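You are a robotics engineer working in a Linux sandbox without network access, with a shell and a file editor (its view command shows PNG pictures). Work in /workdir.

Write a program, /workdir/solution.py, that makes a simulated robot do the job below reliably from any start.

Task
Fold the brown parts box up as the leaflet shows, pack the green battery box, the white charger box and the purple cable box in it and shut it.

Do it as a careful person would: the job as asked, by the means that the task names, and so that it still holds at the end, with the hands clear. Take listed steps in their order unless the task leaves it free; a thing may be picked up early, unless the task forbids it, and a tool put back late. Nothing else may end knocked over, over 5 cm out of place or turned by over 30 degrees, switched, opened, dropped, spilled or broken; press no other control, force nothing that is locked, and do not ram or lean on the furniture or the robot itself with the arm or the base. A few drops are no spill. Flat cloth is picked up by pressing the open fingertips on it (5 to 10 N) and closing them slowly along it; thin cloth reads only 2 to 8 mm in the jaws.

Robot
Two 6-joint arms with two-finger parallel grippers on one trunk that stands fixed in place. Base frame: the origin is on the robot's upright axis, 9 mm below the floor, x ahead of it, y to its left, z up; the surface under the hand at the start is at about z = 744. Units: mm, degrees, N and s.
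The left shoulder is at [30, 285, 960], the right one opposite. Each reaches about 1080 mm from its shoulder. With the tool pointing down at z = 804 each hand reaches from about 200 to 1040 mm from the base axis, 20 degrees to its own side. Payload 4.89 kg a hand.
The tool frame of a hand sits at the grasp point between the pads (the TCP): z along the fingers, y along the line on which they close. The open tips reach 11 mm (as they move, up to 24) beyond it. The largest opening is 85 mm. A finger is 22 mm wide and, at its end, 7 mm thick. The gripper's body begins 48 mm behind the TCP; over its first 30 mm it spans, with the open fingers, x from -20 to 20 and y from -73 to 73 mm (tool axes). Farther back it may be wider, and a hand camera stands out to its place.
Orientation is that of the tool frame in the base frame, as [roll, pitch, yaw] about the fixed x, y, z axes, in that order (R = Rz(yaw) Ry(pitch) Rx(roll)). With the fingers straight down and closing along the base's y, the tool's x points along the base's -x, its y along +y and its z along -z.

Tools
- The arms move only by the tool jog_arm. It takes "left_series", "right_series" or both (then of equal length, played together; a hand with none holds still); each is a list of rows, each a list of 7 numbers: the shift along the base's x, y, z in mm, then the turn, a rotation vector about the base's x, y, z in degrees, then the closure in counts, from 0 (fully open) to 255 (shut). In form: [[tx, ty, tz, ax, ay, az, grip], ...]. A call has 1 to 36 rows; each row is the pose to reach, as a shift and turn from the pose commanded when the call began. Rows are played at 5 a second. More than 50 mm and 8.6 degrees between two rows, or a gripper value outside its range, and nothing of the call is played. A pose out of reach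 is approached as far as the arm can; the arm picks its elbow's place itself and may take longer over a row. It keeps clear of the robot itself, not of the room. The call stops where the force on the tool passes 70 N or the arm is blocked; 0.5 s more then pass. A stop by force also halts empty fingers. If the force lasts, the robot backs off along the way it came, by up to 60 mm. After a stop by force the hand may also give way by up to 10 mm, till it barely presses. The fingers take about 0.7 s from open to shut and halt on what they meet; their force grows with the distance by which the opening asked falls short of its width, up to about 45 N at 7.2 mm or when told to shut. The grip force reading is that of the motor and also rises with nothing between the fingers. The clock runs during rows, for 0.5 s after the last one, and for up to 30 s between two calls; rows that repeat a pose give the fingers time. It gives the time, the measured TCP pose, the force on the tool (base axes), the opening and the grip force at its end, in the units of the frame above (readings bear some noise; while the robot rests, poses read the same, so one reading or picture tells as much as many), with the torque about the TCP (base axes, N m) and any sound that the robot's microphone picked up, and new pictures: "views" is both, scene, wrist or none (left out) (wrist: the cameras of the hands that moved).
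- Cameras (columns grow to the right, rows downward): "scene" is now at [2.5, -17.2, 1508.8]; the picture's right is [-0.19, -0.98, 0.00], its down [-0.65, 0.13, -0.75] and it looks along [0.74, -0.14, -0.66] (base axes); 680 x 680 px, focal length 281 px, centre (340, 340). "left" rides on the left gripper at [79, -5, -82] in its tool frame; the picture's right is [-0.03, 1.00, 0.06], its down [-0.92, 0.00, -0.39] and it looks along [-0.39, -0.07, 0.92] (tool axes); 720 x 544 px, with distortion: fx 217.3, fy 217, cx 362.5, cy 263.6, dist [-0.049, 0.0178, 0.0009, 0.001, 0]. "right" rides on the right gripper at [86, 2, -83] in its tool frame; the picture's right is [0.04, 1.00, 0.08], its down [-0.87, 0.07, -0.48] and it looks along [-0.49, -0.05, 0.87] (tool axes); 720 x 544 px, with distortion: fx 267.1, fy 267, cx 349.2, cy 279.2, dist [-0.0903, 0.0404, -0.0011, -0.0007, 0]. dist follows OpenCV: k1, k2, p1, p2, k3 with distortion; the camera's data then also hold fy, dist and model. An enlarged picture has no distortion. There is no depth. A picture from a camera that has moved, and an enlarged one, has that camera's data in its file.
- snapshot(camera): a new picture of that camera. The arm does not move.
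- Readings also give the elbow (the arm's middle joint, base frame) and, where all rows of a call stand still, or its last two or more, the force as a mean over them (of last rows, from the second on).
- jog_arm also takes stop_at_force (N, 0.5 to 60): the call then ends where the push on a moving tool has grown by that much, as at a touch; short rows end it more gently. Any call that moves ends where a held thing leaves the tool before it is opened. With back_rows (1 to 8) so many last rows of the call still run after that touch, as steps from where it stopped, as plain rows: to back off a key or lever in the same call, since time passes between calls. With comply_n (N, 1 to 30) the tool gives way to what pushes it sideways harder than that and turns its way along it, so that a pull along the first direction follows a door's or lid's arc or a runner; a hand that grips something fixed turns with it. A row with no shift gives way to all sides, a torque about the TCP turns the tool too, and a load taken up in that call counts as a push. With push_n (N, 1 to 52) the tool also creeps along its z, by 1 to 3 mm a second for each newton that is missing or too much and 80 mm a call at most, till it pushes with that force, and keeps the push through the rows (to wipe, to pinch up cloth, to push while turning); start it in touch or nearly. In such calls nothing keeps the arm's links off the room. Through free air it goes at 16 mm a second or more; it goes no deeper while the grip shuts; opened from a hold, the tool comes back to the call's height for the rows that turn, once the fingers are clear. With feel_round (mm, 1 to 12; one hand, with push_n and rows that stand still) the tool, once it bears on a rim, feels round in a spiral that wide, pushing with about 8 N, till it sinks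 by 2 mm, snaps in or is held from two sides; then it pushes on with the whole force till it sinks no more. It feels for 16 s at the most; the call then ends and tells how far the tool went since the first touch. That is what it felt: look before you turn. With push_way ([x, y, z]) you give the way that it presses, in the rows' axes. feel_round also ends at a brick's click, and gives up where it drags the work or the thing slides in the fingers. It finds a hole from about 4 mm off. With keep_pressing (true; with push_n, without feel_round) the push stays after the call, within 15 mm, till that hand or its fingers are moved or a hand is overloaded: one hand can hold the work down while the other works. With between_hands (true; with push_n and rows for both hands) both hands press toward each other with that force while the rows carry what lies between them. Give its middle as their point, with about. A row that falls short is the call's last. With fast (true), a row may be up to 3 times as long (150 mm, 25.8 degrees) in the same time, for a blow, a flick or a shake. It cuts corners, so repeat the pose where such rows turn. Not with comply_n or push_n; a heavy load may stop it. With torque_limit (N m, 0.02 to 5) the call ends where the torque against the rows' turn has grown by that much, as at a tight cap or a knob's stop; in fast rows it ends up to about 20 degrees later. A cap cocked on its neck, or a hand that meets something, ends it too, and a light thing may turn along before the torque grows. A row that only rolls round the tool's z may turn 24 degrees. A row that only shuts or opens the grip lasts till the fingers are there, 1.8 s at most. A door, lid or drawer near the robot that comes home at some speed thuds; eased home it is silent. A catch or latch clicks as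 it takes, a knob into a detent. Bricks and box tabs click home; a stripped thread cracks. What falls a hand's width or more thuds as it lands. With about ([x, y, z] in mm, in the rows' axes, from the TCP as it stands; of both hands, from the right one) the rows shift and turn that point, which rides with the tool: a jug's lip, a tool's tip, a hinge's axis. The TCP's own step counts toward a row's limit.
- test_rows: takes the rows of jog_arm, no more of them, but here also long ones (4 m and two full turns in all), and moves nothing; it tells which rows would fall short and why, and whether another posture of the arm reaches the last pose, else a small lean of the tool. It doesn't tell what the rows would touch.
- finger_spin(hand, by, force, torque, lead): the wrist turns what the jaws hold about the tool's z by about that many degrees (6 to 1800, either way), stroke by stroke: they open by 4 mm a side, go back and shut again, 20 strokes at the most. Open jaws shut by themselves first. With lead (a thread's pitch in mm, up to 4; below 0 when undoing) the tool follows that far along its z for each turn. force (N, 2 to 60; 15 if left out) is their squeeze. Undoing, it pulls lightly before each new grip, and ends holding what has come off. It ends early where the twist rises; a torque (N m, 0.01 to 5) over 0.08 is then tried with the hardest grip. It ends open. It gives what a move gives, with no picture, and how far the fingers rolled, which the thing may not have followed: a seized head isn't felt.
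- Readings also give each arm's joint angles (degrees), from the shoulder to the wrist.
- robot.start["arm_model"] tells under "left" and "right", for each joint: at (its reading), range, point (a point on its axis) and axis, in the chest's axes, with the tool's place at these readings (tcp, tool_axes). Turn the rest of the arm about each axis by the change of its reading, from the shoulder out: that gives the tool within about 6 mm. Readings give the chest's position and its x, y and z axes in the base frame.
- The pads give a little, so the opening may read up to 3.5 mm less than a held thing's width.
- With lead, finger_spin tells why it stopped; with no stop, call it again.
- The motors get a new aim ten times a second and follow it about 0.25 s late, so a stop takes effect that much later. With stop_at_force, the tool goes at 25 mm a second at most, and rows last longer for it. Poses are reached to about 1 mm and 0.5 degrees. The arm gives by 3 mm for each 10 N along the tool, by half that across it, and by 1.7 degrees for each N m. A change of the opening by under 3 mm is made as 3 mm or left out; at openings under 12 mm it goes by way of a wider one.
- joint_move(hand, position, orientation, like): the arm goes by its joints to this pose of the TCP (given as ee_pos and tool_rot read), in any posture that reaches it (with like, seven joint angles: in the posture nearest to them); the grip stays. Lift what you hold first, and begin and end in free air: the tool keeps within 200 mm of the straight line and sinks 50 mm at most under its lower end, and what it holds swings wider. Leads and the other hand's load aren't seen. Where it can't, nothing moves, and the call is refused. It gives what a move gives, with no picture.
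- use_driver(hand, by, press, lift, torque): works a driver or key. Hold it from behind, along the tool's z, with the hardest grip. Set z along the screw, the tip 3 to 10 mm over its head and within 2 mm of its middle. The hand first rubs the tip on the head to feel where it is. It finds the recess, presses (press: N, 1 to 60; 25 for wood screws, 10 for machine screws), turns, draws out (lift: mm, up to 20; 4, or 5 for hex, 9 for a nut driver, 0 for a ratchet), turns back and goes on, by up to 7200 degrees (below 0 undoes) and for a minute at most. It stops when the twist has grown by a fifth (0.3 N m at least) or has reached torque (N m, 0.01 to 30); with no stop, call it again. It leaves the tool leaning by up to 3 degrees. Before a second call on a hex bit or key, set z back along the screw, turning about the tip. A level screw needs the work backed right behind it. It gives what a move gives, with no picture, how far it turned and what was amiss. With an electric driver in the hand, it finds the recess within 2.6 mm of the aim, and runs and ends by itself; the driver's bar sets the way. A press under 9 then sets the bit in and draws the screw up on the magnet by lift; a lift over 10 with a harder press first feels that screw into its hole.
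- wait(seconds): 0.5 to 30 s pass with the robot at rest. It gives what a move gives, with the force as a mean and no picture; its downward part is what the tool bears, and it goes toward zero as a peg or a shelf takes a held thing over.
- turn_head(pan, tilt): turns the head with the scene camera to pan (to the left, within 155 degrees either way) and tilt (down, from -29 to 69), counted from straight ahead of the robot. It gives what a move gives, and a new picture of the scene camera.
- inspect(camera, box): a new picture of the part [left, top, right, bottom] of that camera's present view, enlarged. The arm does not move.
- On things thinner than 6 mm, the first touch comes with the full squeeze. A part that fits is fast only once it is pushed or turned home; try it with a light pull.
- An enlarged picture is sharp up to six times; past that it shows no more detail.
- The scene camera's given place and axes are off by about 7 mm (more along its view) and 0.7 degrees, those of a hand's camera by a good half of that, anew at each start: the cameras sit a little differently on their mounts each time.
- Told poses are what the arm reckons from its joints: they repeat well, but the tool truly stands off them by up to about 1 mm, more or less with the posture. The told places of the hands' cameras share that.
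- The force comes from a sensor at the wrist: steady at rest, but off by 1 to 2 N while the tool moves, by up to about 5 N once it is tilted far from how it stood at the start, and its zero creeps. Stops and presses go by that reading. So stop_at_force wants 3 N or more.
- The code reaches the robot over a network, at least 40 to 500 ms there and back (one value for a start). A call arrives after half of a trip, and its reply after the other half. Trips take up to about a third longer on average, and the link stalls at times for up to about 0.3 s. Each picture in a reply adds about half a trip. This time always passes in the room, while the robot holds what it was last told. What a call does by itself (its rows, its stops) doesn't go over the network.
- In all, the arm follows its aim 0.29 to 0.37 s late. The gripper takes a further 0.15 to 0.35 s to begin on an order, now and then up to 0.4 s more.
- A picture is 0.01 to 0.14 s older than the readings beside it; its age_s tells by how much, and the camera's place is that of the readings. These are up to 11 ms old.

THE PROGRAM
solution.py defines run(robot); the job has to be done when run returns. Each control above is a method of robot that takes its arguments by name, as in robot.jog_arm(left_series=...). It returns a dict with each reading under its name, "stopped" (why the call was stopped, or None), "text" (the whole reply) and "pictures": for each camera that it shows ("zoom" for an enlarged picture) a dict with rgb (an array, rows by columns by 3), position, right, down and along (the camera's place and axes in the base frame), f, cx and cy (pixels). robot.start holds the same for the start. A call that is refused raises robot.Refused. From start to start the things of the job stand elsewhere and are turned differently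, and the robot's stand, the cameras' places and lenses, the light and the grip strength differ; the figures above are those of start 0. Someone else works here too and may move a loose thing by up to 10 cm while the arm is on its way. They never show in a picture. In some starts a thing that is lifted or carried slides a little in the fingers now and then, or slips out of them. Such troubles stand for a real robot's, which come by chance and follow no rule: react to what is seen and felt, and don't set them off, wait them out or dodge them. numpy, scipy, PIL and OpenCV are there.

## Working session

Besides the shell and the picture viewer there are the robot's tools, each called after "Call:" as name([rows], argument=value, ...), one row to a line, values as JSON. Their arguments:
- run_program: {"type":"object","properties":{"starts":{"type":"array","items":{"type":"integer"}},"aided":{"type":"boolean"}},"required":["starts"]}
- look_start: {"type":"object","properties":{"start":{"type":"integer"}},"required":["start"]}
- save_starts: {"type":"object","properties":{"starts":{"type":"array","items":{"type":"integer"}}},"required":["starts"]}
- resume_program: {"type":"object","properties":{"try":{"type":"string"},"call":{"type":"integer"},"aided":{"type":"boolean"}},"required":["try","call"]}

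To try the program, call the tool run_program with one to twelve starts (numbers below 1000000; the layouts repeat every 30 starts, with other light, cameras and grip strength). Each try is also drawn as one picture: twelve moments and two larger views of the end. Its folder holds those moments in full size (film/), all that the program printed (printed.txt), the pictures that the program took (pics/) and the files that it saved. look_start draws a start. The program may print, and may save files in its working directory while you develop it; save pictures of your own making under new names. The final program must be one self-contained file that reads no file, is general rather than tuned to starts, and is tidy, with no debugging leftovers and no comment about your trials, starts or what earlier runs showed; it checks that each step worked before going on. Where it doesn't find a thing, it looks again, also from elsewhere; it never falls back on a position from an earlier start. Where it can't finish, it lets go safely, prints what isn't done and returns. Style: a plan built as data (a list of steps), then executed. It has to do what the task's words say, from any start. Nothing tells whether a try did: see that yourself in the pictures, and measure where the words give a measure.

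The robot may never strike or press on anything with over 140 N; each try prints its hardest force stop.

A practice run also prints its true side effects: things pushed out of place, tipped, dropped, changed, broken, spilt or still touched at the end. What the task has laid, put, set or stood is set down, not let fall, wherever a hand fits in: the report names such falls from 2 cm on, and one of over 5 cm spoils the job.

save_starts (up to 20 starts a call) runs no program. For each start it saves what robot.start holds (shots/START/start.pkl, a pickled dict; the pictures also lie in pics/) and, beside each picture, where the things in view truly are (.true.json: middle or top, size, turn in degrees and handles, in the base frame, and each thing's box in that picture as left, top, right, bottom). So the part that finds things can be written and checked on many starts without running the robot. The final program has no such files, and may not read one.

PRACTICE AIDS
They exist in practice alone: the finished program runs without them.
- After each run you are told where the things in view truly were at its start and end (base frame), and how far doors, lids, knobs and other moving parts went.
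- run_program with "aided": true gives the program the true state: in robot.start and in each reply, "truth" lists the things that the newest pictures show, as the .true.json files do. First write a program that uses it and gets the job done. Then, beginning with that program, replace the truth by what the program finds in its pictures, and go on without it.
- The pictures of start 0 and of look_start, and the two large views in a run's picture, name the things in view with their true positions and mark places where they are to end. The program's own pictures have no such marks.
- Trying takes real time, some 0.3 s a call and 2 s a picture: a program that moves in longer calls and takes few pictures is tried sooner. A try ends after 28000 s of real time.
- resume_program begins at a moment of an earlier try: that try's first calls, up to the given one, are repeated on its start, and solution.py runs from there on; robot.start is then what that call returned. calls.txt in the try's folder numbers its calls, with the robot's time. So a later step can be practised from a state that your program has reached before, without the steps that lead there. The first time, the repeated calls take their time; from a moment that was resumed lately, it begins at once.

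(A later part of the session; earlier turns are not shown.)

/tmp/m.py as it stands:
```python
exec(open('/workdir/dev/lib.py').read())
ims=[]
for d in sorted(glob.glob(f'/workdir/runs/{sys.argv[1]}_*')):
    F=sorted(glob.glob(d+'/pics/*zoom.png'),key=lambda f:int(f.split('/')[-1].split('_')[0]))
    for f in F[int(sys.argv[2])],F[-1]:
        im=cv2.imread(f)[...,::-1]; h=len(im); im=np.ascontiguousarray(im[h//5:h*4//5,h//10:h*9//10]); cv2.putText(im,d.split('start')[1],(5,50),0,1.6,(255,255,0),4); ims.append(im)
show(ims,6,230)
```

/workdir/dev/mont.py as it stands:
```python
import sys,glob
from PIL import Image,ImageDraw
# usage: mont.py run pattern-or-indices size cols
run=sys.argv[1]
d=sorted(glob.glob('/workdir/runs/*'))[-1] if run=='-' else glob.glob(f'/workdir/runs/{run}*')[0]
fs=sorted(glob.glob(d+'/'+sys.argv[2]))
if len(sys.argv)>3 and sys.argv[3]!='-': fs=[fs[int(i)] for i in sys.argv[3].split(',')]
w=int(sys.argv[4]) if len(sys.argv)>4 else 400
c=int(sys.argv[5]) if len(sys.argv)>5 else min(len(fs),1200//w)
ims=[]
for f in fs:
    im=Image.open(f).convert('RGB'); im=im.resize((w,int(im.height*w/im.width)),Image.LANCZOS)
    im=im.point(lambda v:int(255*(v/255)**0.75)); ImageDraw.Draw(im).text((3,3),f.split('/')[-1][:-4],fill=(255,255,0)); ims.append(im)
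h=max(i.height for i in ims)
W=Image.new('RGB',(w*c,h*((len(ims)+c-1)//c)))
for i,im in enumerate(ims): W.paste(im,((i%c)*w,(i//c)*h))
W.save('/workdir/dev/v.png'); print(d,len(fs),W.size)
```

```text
truly, at the start (base frame, mm): brown parts box middle [754.0, 64.0, 736.0], turned 175.0 degrees; green battery box middle [752.0, 442.0, 743.0], turned -56.0 degrees; brown parts box inside top [754.0, 63.0, 737.0], turned 175.0 degrees; white charger box middle [1003.0, -277.0, 746.0], turned -103.0 degrees; purple cable box middle [711.0, -358.0, 744.0], turned -168.0 degrees; brown parts box right front ear middle [637.0, 181.0, 736.0], turned to -0.0 degrees (shut 90.0, open 0.0); brown parts box inner wall middle [768.0, 225.0, 736.0], turned to -0.0 degrees (shut 90.0, open 0.0); brown parts box wall top middle [765.0, 197.0, 736.0], turned to -0.0 degrees (shut 90.0, open 0.0); brown parts box front wall middle [763.0, 169.0, 736.0], turned to -0.0 degrees (shut 90.0, open 0.0); brown parts box lid flap middle [728.0, -241.0, 736.0], turned to 0.0 degrees (shut 90.0, open 0.0); brown parts box right side middle [627.0, 75.0, 736.0], turned to -0.0 degrees (shut 90.0, open 0.0); brown parts box lid middle [736.0, -143.0, 736.0], turned to 0.0 degrees (shut 90.0, open 0.0); brown parts box right lid wing middle [619.0, -137.0, 736.0], turned to 0.0 degrees (shut 90.0, open 0.0); brown parts box left lid wing middle [854.0, -157.0, 736.0], turned to 0.0 degrees (shut 90.0, open 0.0); brown parts box left front ear middle [889.0, 159.0, 736.0], turned to -0.0 degrees (shut 90.0, open 0.0); brown parts box back wall middle [745.0, -42.0, 736.0], turned to -0.0 degrees (shut 90.0, open 0.0)
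truly, at the end (base frame, mm): brown parts box wall top middle [728.0, 229.0, 788.0], turned to 89.3 degrees (shut 90.0, open 0.0); brown parts box front wall middle [727.0, 231.0, 762.0], turned to 89.5 degrees (shut 90.0, open 0.0); brown parts box inner wall middle [728.0, 226.0, 763.0], turned to 89.9 degrees (shut 90.0, open 0.0); brown parts box lid flap middle [728.0, 222.0, 764.0], turned to 86.7 degrees (shut 90.0, open 0.0); brown parts box right lid wing middle [641.0, 137.0, 766.0], turned to 89.8 degrees (shut 90.0, open 0.0); brown parts box right side middle [637.0, 139.0, 762.0], turned to 89.3 degrees (shut 90.0, open 0.0); brown parts box right back ear middle [675.0, 65.0, 762.0], turned to 89.5 degrees (shut 90.0, open 0.0); brown parts box lid middle [738.0, 146.0, 787.0], turned to 93.2 degrees (shut 90.0, open 0.0); brown parts box back wall middle [748.0, 72.0, 762.0], turned to 87.8 degrees (shut 90.0, open 0.0); brown parts box left side middle [838.0, 165.0, 762.0], turned to 89.3 degrees (shut 90.0, open 0.0)
truly, parts that move: brown parts box right front ear turns from 90 (shut) to 0 (open) degrees: -0 at the start, -18.9 to 140.6 on the way, 89.6 at the end; brown parts box inner wall turns from 90 (shut) to 0 (open) degrees: -0 at the start, -0 to 106.5 on the way, 89.9 at the end; brown parts box wall top turns from 90 (shut) to 0 (open) degrees: -0 at the start, -0 to 114.8 on the way, 89.3 at the end; brown parts box front wall turns from 90 (shut) to 0 (open) degrees: -0 at the start, -0 to 96.2 on the way, 89.5 at the end; brown parts box lid flap turns from 90 (shut) to 0 (open) degrees: 0 at the start, 0 to 97.1 on the way, 86.7 at the end; brown parts box right side turns from 90 (shut) to 0 (open) degrees: -0 at the start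, -0 to 146.6 on the way, 89.3 at the end; brown parts box lid turns from 90 (shut) to 0 (open) degrees: 0 at the start, -1.9 to 93.2 on the way, 93.2 at the end; brown parts box right lid wing turns from 90 (shut) to 0 (open) degrees: 0 at the start, 0 to 163.9 on the way, 89.8 at the end
The carton is folded, packed and shut.

start 200: the program ran to its end; ended at 695 s after 398 calls; force stops 0; side effects: none; picture: runs/063_start200/film.png
truly, at the start (base frame, mm): brown parts box middle [828.0, -21.0, 734.0], turned -178.0 degrees; green battery box middle [874.0, 253.0, 741.0], turned -45.0 degrees; brown parts box inside top [828.0, -23.0, 735.0], turned -178.0 degrees; white charger box middle [895.0, -402.0, 745.0], turned -114.0 degrees; purple cable box middle [663.0, -482.0, 742.0], turned 123.0 degrees; brown parts box inner wall middle [823.0, 140.0, 734.0], turned to -0.0 degrees (shut 90.0, open 0.0); brown parts box right front ear middle [698.0, 81.0, 734.0], turned to -0.0 degrees (shut 90.0, open 0.0); brown parts box wall top middle [824.0, 113.0, 734.0], turned to -0.0 degrees (shut 90.0, open 0.0); brown parts box front wall middle [825.0, 84.0, 734.0], turned to -0.0 degrees (shut 90.0, open 0.0); brown parts box right lid wing middle [716.0, -236.0, 734.0], turned to 0.0 degrees (shut 90.0, open 0.0); brown parts box right side middle [701.0, -25.0, 734.0], turned to 0.0 degrees (shut 90.0, open 0.0); brown parts box left front ear middle [951.0, 89.0, 734.0], turned to -0.0 degrees (shut 90.0, open 0.0); brown parts box right back ear middle [704.0, -130.0, 734.0], turned to 0.0 degrees (shut 90.0, open 0.0); brown parts box lid flap middle [836.0, -327.0, 734.0], turned to 0.0 degrees (shut 90.0, open 0.0);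 alcohol spray bottle middle [1030.0, 440.0, 837.0], turned 50.0 degrees; brown parts box lid middle [834.0, -229.0, 734.0], turned to 0.0 degrees (shut 90.0, open 0.0)
truly, at the end (base frame, mm): brown parts box wall top middle [704.0, 177.0, 786.0], turned to 89.6 degrees (shut 90.0, open 0.0); brown parts box front wall middle [704.0, 180.0, 761.0], turned to 89.5 degrees (shut 90.0, open 0.0); brown parts box inner wall middle [704.0, 175.0, 761.0], turned to 89.6 degrees (shut 90.0, open 0.0); brown parts box lid flap middle [704.0, 171.0, 762.0], turned to 86.8 degrees (shut 90.0, open 0.0); brown parts box right lid wing middle [614.0, 90.0, 765.0], turned to 90.0 degrees (shut 90.0, open 0.0); brown parts box right side middle [610.0, 91.0, 760.0], turned to 89.7 degrees (shut 90.0, open 0.0); brown parts box lid middle [711.0, 95.0, 785.0], turned to 93.1 degrees (shut 90.0, open 0.0); brown parts box back wall middle [717.0, 20.0, 760.0], turned to 87.7 degrees (shut 90.0, open 0.0); brown parts box left side middle [811.0, 109.0, 760.0], turned to 89.3 degrees (shut 90.0, open 0.0)
truly, parts that move: brown parts box inner wall turns from 90 (shut) to 0 (open) degrees: -0 at the start, -0 to 99 on the way, 89.6 at the end; brown parts box right front ear turns from 90 (shut) to 0 (open) degrees: -0 at the start, -18.3 to 139.7 on the way, 89.6 at the end; brown parts box wall top turns from 90 (shut) to 0 (open) degrees: -0 at the start, -0 to 114.1 on the way, 89.6 at the end; brown parts box front wall turns from 90 (shut) to 0 (open) degrees: -0 at the start, -0 to 94.9 on the way, 89.5 at the end; brown parts box right lid wing turns from 90 (shut) to 0 (open) degrees: 0 at the start, 0 to 169.9 on the way, 90 at the end; brown parts box right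 side turns from 90 (shut) to 0 (open) degrees: 0 at the start, 0 to 146.3 on the way, 89.7 at the end; brown parts box left front ear turns from 90 (shut) to 0 (open) degrees: -0 at the start, -27.1 to 137.1 on the way, 89.6 at the end; brown parts box right back ear turns from 90 (shut) to 0 (open) degrees: 0 at the start, -18.3 to 171.2 on the way, 89.5 at the end
The carton is folded, packed and shut.

start 201: the program ran to its end; ended at 778 s after 448 calls; force stops 0; side effects: none; picture: runs/063_start201/film.png
truly, at the start (base frame, mm): brown parts box middle [796.0, -224.0, 741.0], turned -5.0 degrees; green battery box middle [790.0, 266.0, 749.0], turned -118.0 degrees; brown parts box inside top [796.0, -222.0, 742.0], turned -5.0 degrees; white charger box middle [941.0, -529.0, 753.0], turned -139.0 degrees; purple cable box middle [796.0, -537.0, 749.0], turned -16.0 degrees; brown parts box left lid wing middle [698.0, -2.0, 741.0], turned to 0.0 degrees (shut 90.0, open 0.0); brown parts box left back ear middle [679.0, -107.0, 741.0], turned to 0.0 degrees (shut 90.0, open 0.0); brown parts box lid flap middle [824.0, 81.0, 741.0], turned to 0.0 degrees (shut 90.0, open 0.0); brown parts box left front ear middle [660.0, -318.0, 741.0], turned to -0.0 degrees (shut 90.0, open 0.0); brown parts box lid middle [815.0, -17.0, 741.0], turned to 0.0 degrees (shut 90.0, open 0.0)
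truly, at the end (base frame, mm): brown parts box wall top middle [726.0, -207.0, 793.0], turned to 88.5 degrees (shut 90.0, open 0.0); brown parts box front wall middle [725.0, -209.0, 767.0], turned to 89.5 degrees (shut 90.0, open 0.0); brown parts box inner wall middle [726.0, -204.0, 768.0], turned to 90.7 degrees (shut 90.0, open 0.0); brown parts box lid flap middle [727.0, -200.0, 768.0], turned to 86.5 degrees (shut 90.0, open 0.0); brown parts box left lid wing middle [642.0, -112.0, 771.0], turned to 89.8 degrees (shut 90.0, open 0.0); brown parts box left side middle [638.0, -113.0, 767.0], turned to 89.4 degrees (shut 90.0, open 0.0); brown parts box lid middle [739.0, -125.0, 792.0], turned to 93.3 degrees (shut 90.0, open 0.0); brown parts box back wall middle [752.0, -51.0, 767.0], turned to 87.8 degrees (shut 90.0, open 0.0); brown parts box right side middle [838.0, -147.0, 767.0], turned to 89.4 degrees (shut 90.0, open 0.0); alcohol spray bottle middle [690.0, -696.0, 844.0], turned -160.0 degrees
truly, parts that move: brown parts box left lid wing turns from 90 (shut) to 0 (open) degrees: 0 at the start, 0 to 166.9 on the way, 89.8 at the end; brown parts box left back ear turns from 90 (shut) to 0 (open) degrees: 0 at the start, -18.7 to 171.1 on the way, 89.6 at the end; brown parts box lid flap turns from 90 (shut) to 0 (open) degrees: 0 at the start, 0 to 96.6 on the way, 86.5 at the end; brown parts box left front ear turns from 90 (shut) to 0 (open) degrees: -0 at the start, -18.8 to 139.2 on the way, 89.6 at the end; brown parts box lid turns from 90 (shut) to 0 (open) degrees: 0 at the start, -2 to 93.3 on the way, 93.3 at the end; brown parts box wall top turns from 90 (shut) to 0 (open) degrees: -0 at the start, -0 to 113.8 on the way,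 88.5 at the end; brown parts box front wall turns from 90 (shut) to 0 (open) degrees: -0 at the start, -0 to 95.2 on the way, 89.5 at the end; brown parts box inner wall turns from 90 (shut) to 0 (open) degrees: -0 at the start, -0 to 105.6 on the way, 90.7 at the end
The carton is folded, packed and shut.

start 202: the program ran to its end; ended at 679 s after 365 calls; force stops 0; side effects: none; picture: runs/063_start202/film.png
truly, at the start (base frame, mm): brown parts box middle [739.0, 2.0, 743.0], turned 180.0 degrees; green battery box middle [701.0, -423.0, 751.0], turned 22.0 degrees; brown parts box inside top [739.0, 1.0, 744.0], turned 180.0 degrees; white charger box middle [837.0, 376.0, 754.0], turned 25.0 degrees; purple cable box middle [838.0, -507.0, 751.0], turned -150.0 degrees; brown parts box right front ear middle [612.0, 108.0, 743.0], turned to -0.0 degrees (shut 90.0, open 0.0); brown parts box right side middle [612.0, 2.0, 743.0], turned to -0.0 degrees (shut 90.0, open 0.0); brown parts box wall top middle [739.0, 136.0, 743.0], turned to -0.0 degrees (shut 90.0, open 0.0); brown parts box inner wall middle [739.0, 164.0, 743.0], turned to -0.0 degrees (shut 90.0, open 0.0); brown parts box front wall middle [739.0, 107.0, 743.0], turned to -0.0 degrees (shut 90.0, open 0.0); brown parts box right lid wing middle [621.0, -210.0, 743.0], turned to 0.0 degrees (shut 90.0, open 0.0); brown parts box lid flap middle [739.0, -304.0, 743.0], turned to 0.0 degrees (shut 90.0, open 0.0); brown parts box right back ear middle [612.0, -103.0, 743.0], turned to 0.0 degrees (shut 90.0, open 0.0); brown parts box lid middle [739.0, -206.0, 743.0], turned to 0.0 degrees (shut 90.0, open 0.0); brown parts box back wall middle [739.0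, -104.0, 743.0], turned to -0.0 degrees (shut 90.0, open 0.0)
truly, at the end (base frame, mm): brown parts box wall top middle [717.0, 179.0, 795.0], turned to 89.2 degrees (shut 90.0, open 0.0); brown parts box front wall middle [717.0, 182.0, 769.0], turned to 89.5 degrees (shut 90.0, open 0.0); brown parts box inner wall middle [717.0, 176.0, 769.0], turned to 90.0 degrees (shut 90.0, open 0.0); brown parts box lid flap middle [718.0, 173.0, 771.0], turned to 86.9 degrees (shut 90.0, open 0.0); brown parts box right lid wing middle [631.0, 88.0, 773.0], turned to 90.2 degrees (shut 90.0, open 0.0); brown parts box right side middle [626.0, 89.0, 769.0], turned to 89.3 degrees (shut 90.0, open 0.0); brown parts box lid middle [728.0, 97.0, 794.0], turned to 93.0 degrees (shut 90.0, open 0.0); brown parts box back wall middle [737.0, 22.0, 769.0], turned to 87.7 degrees (shut 90.0, open 0.0); brown parts box left side middle [827.0, 115.0, 769.0], turned to 89.3 degrees (shut 90.0, open 0.0)
truly, parts that move: brown parts box right front ear turns from 90 (shut) to 0 (open) degrees: -0 at the start, -18.1 to 139.9 on the way, 89.6 at the end; brown parts box right side turns from 90 (shut) to 0 (open) degrees: -0 at the start, -0 to 146.3 on the way, 89.3 at the end; brown parts box wall top turns from 90 (shut) to 0 (open) degrees: -0 at the start, -0 to 112.6 on the way, 89.2 at the end; brown parts box inner wall turns from 90 (shut) to 0 (open) degrees: -0 at the start, -0 to 105.8 on the way, 90 at the end; brown parts box front wall turns from 90 (shut) to 0 (open) degrees: -0 at the start, -0 to 94.2 on the way, 89.5 at the end; brown parts box right lid wing turns from 90 (shut) to 0 (open) degrees: 0 at the start, 0 to 166 on the way, 90.2 at the end;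 brown parts box lid flap turns from 90 (shut) to 0 (open) degrees: 0 at the start, 0 to 96.8 on the way, 86.9 at the end; brown parts box right back ear turns from 90 (shut) to 0 (open) degrees: 0 at the start, -18.1 to 171.9 on the way, 89.5 at the end
The carton is folded, packed and shut.

start 203: the program ran to its end; ended at 844 s after 406 calls; force stops 0; side effects: none; picture: runs/063_start203/film.png
truly, at the start (base frame, mm): brown parts box middle [756.0, 81.0, 738.0], turned -164.0 degrees; green battery box middle [854.0, 302.0, 746.0], turned 80.0 degrees; brown parts box inside top [756.0, 80.0, 739.0], turned -164.0 degrees; white charger box middle [994.0, -261.0, 750.0], turned 65.0 degrees; purple cable box middle [880.0, -343.0, 746.0], turned 71.0 degrees; brown parts box right lid wing middle [703.0, -155.0, 738.0], turned to 0.0 degrees (shut 90.0, open 0.0); brown parts box lid flap middle [843.0, -212.0, 738.0], turned to 0.0 degrees (shut 90.0, open 0.0); brown parts box inner wall middle [710.0, 237.0, 738.0], turned to -0.0 degrees (shut 90.0, open 0.0); brown parts box wall top middle [718.0, 210.0, 738.0], turned to -0.0 degrees (shut 90.0, open 0.0); brown parts box right front ear middle [604.0, 147.0, 738.0], turned to -0.0 degrees (shut 90.0, open 0.0); brown parts box lid middle [815.0, -118.0, 738.0], turned to 0.0 degrees (shut 90.0, open 0.0); brown parts box front wall middle [726.0, 183.0, 738.0], turned to -0.0 degrees (shut 90.0, open 0.0); brown parts box right back ear middle [664.0, -55.0, 738.0], turned to 0.0 degrees (shut 90.0, open 0.0); brown parts box back wall middle [786.0, -20.0, 738.0], turned to -0.0 degrees (shut 90.0, open 0.0); brown parts box right side middle [634.0, 45.0, 738.0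], turned to 0.0 degrees (shut 90.0, open 0.0); brown parts box left front ear middle [847.0, 219.0, 738.0], turned to -0.0 degrees (shut 90.0, open 0.0)
truly, at the end (base frame, mm): brown parts box wall top middle [677.0, 175.0, 790.0], turned to 88.6 degrees (shut 90.0, open 0.0); brown parts box front wall middle [677.0, 177.0, 764.0], turned to 89.5 degrees (shut 90.0, open 0.0); brown parts box inner wall middle [678.0, 172.0, 765.0], turned to 90.6 degrees (shut 90.0, open 0.0); brown parts box lid flap middle [678.0, 169.0, 765.0], turned to 86.6 degrees (shut 90.0, open 0.0); brown parts box right lid wing middle [598.0, 77.0, 768.0], turned to 89.8 degrees (shut 90.0, open 0.0); brown parts box right side middle [594.0, 78.0, 764.0], turned to 89.6 degrees (shut 90.0, open 0.0); brown parts box right back ear middle [637.0, 8.0, 764.0], turned to 89.5 degrees (shut 90.0, open 0.0); brown parts box lid middle [694.0, 94.0, 789.0], turned to 93.3 degrees (shut 90.0, open 0.0); brown parts box back wall middle [710.0, 20.0, 764.0], turned to 87.8 degrees (shut 90.0, open 0.0); brown parts box left side middle [792.0, 120.0, 764.0], turned to 89.4 degrees (shut 90.0, open 0.0)
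truly, parts that move: brown parts box right lid wing turns from 90 (shut) to 0 (open) degrees: 0 at the start, 0 to 168.5 on the way, 89.8 at the end; brown parts box lid flap turns from 90 (shut) to 0 (open) degrees: 0 at the start, 0 to 97.6 on the way, 86.6 at the end; brown parts box inner wall turns from 90 (shut) to 0 (open) degrees: -0 at the start, -0 to 106 on the way, 90.6 at the end; brown parts box wall top turns from 90 (shut) to 0 (open) degrees: -0 at the start, -0 to 113 on the way, 88.6 at the end; brown parts box right front ear turns from 90 (shut) to 0 (open) degrees: -0 at the start, -18.2 to 140.2 on the way, 89.6 at the end; brown parts box lid turns from 90 (shut) to 0 (open) degrees: 0 at the start, -2 to 93.3 on the way, 93.3 at the end; brown parts box front wall turns from 90 (shut) to 0 (open) degrees: -0 at the start, -0 to 94.8 on the way, 89.5 at the end; brown parts box right back ear turns from 90 (shut) to 0 (open) degrees: 0 at the start, -18.1 to 171.9 on the way, 89.5 at the end
The carton is folded, packed and shut.

start 204: the program ran to its end; ended at 823 s after 504 calls; force stops 0; side effects: none; picture: runs/063_start204/film.png
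truly, at the start (base frame, mm): brown parts box middle [780.0, 13.0, 745.0], turned -168.0 degrees; green battery box middle [775.0, 268.0, 753.0], turned 36.0 degrees; brown parts box inside top [781.0, 12.0, 746.0], turned -168.0 degrees; white charger box middle [875.0, -356.0, 756.0], turned -45.0 degrees; purple cable box middle [869.0, -448.0, 753.0], turned -76.0 degrees; brown parts box right front ear middle [634.0, 91.0, 745.0], turned to -0.0 degrees (shut 90.0, open 0.0); brown parts box right side middle [656.0, -13.0, 745.0], turned to 0.0 degrees (shut 90.0, open 0.0); brown parts box wall top middle [752.0, 144.0, 745.0], turned to -0.0 degrees (shut 90.0, open 0.0); brown parts box front wall middle [758.0, 117.0, 745.0], turned to -0.0 degrees (shut 90.0, open 0.0); brown parts box inner wall middle [747.0, 172.0, 745.0], turned to -0.0 degrees (shut 90.0, open 0.0); brown parts box right back ear middle [678.0, -116.0, 745.0], turned to 0.0 degrees (shut 90.0, open 0.0); brown parts box right lid wing middle [709.0, -218.0, 745.0], turned to 0.0 degrees (shut 90.0, open 0.0); brown parts box back wall middle [802.0, -90.0, 745.0], turned to -0.0 degrees (shut 90.0, open 0.0)
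truly, at the end (base frame, mm): brown parts box wall top middle [712.0, 178.0, 797.0], turned to 88.4 degrees (shut 90.0, open 0.0); brown parts box front wall middle [712.0, 180.0, 772.0], turned to 89.5 degrees (shut 90.0, open 0.0); brown parts box inner wall middle [712.0, 175.0, 772.0], turned to 90.8 degrees (shut 90.0, open 0.0); brown parts box lid flap middle [713.0, 172.0, 772.0], turned to 86.6 degrees (shut 90.0, open 0.0); brown parts box right back ear middle [666.0, 13.0, 771.0], turned to 89.6 degrees (shut 90.0, open 0.0); brown parts box right lid wing middle [629.0, 83.0, 775.0], turned to 89.7 degrees (shut 90.0, open 0.0); brown parts box right side middle [625.0, 85.0, 771.0], turned to 89.4 degrees (shut 90.0, open 0.0); brown parts box lid middle [726.0, 96.0, 796.0], turned to 93.3 degrees (shut 90.0, open 0.0); brown parts box back wall middle [739.0, 22.0, 771.0], turned to 87.8 degrees (shut 90.0, open 0.0); brown parts box left side middle [825.0, 119.0, 771.0], turned to 89.4 degrees (shut 90.0, open 0.0)
truly, parts that move: brown parts box right front ear turns from 90 (shut) to 0 (open) degrees: -0 at the start, -20.4 to 139.5 on the way, 89.6 at the end; brown parts box right side turns from 90 (shut) to 0 (open) degrees: 0 at the start, 0 to 147.3 on the way, 89.4 at the end; brown parts box wall top turns from 90 (shut) to 0 (open) degrees: -0 at the start, -0 to 112.2 on the way, 88.4 at the end; brown parts box front wall turns from 90 (shut) to 0 (open) degrees: -0 at the start, -0 to 93.9 on the way, 89.5 at the end; brown parts box inner wall turns from 90 (shut) to 0 (open) degrees: -0 at the start, -0 to 105.9 on the way, 90.8 at the end; brown parts box right back ear turns from 90 (shut) to 0 (open) degrees: 0 at the start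, -20.4 to 172 on the way, 89.6 at the end; brown parts box right lid wing turns from 90 (shut) to 0 (open) degrees: 0 at the start, 0 to 166.9 on the way, 89.7 at the end; brown parts box back wall turns from 90 (shut) to 0 (open) degrees: -0 at the start, -0.1 to 90.5 on the way, 87.8 at the end
roll the inner wall over the ears: the front wall stands at 48 degrees
roll the inner wall over the ears: the front wall stands at 48 degrees
pack the green battery box: the fingers met something on their way down to the green battery box
The carton is folded, packed and shut.
```

```bash
cd /workdir && python3 /tmp/m.py 063 -4; md5sum solution.py runs/063_start204/solution.py; grep -nE "open\(|truth|pickle|DEV|TODO" solution.py; grep -nE "^(import|from) |print\(" solution.py; awk 'length>120' solution.py | wc -l
```

```text
7eda3d09589e9009ab9246a19af85af9  solution.py
7eda3d09589e9009ab9246a19af85af9  runs/063_start204/solution.py
5:from collections import namedtuple
6:from contextlib import suppress
7:from itertools import chain, islice
9:import cv2
10:import numpy as np
11:from scipy import ndimage, optimize
12:from scipy.spatial.transform import Rotation
2076:            print(f"{step.title}: {trouble}")
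2087:            print("Not done:", "; ".join(later.title for later in (step, *steps)))
2089:    print("The carton is folded, packed and shut.")
0
```

View /workdir/dev/v.png

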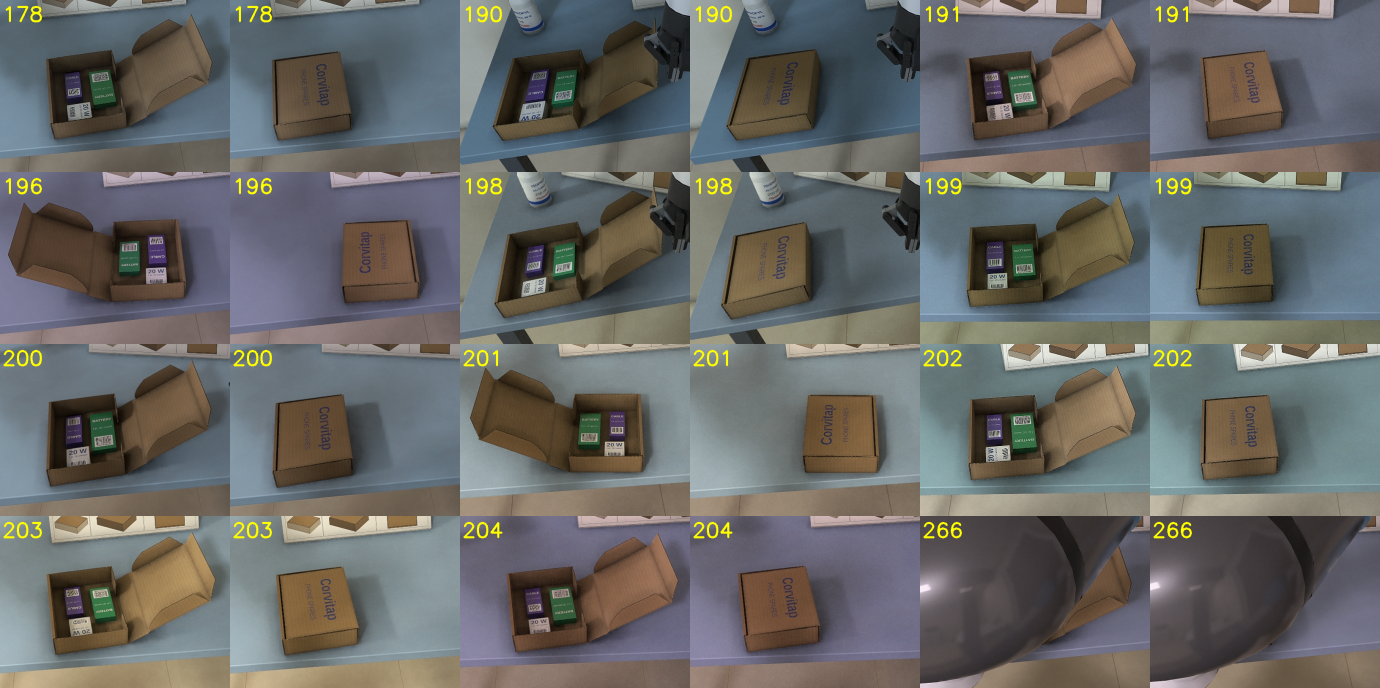

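```bash
cd /workdir && python3 dev/mont.py 063_start266 'pics/*_right.png' -3,-1 640 2
```

```text
/workdir/runs/063_start266 2 (1280, 483)
```

View /workdir/dev/v.png

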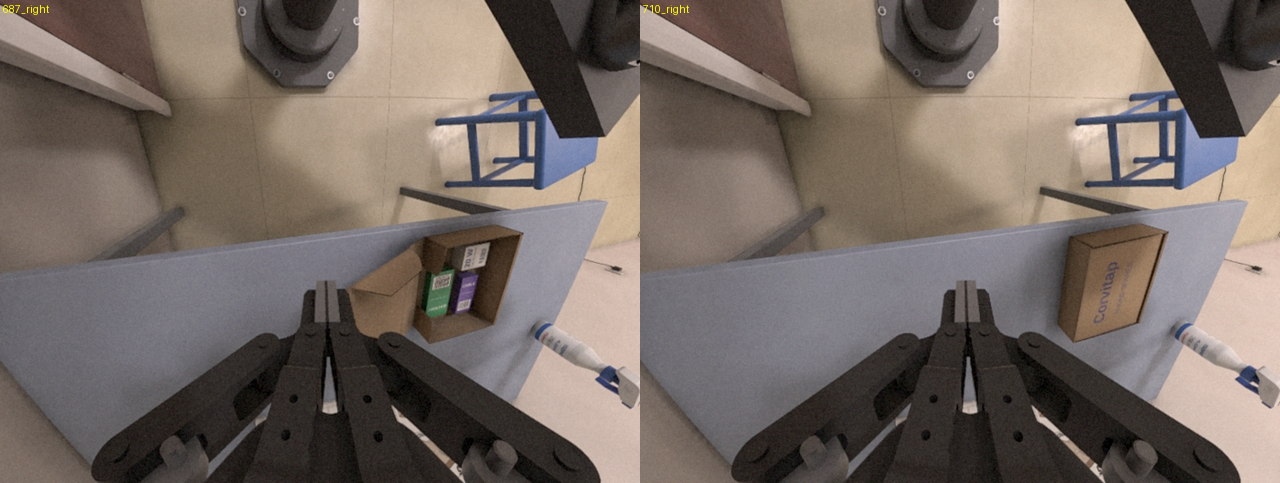

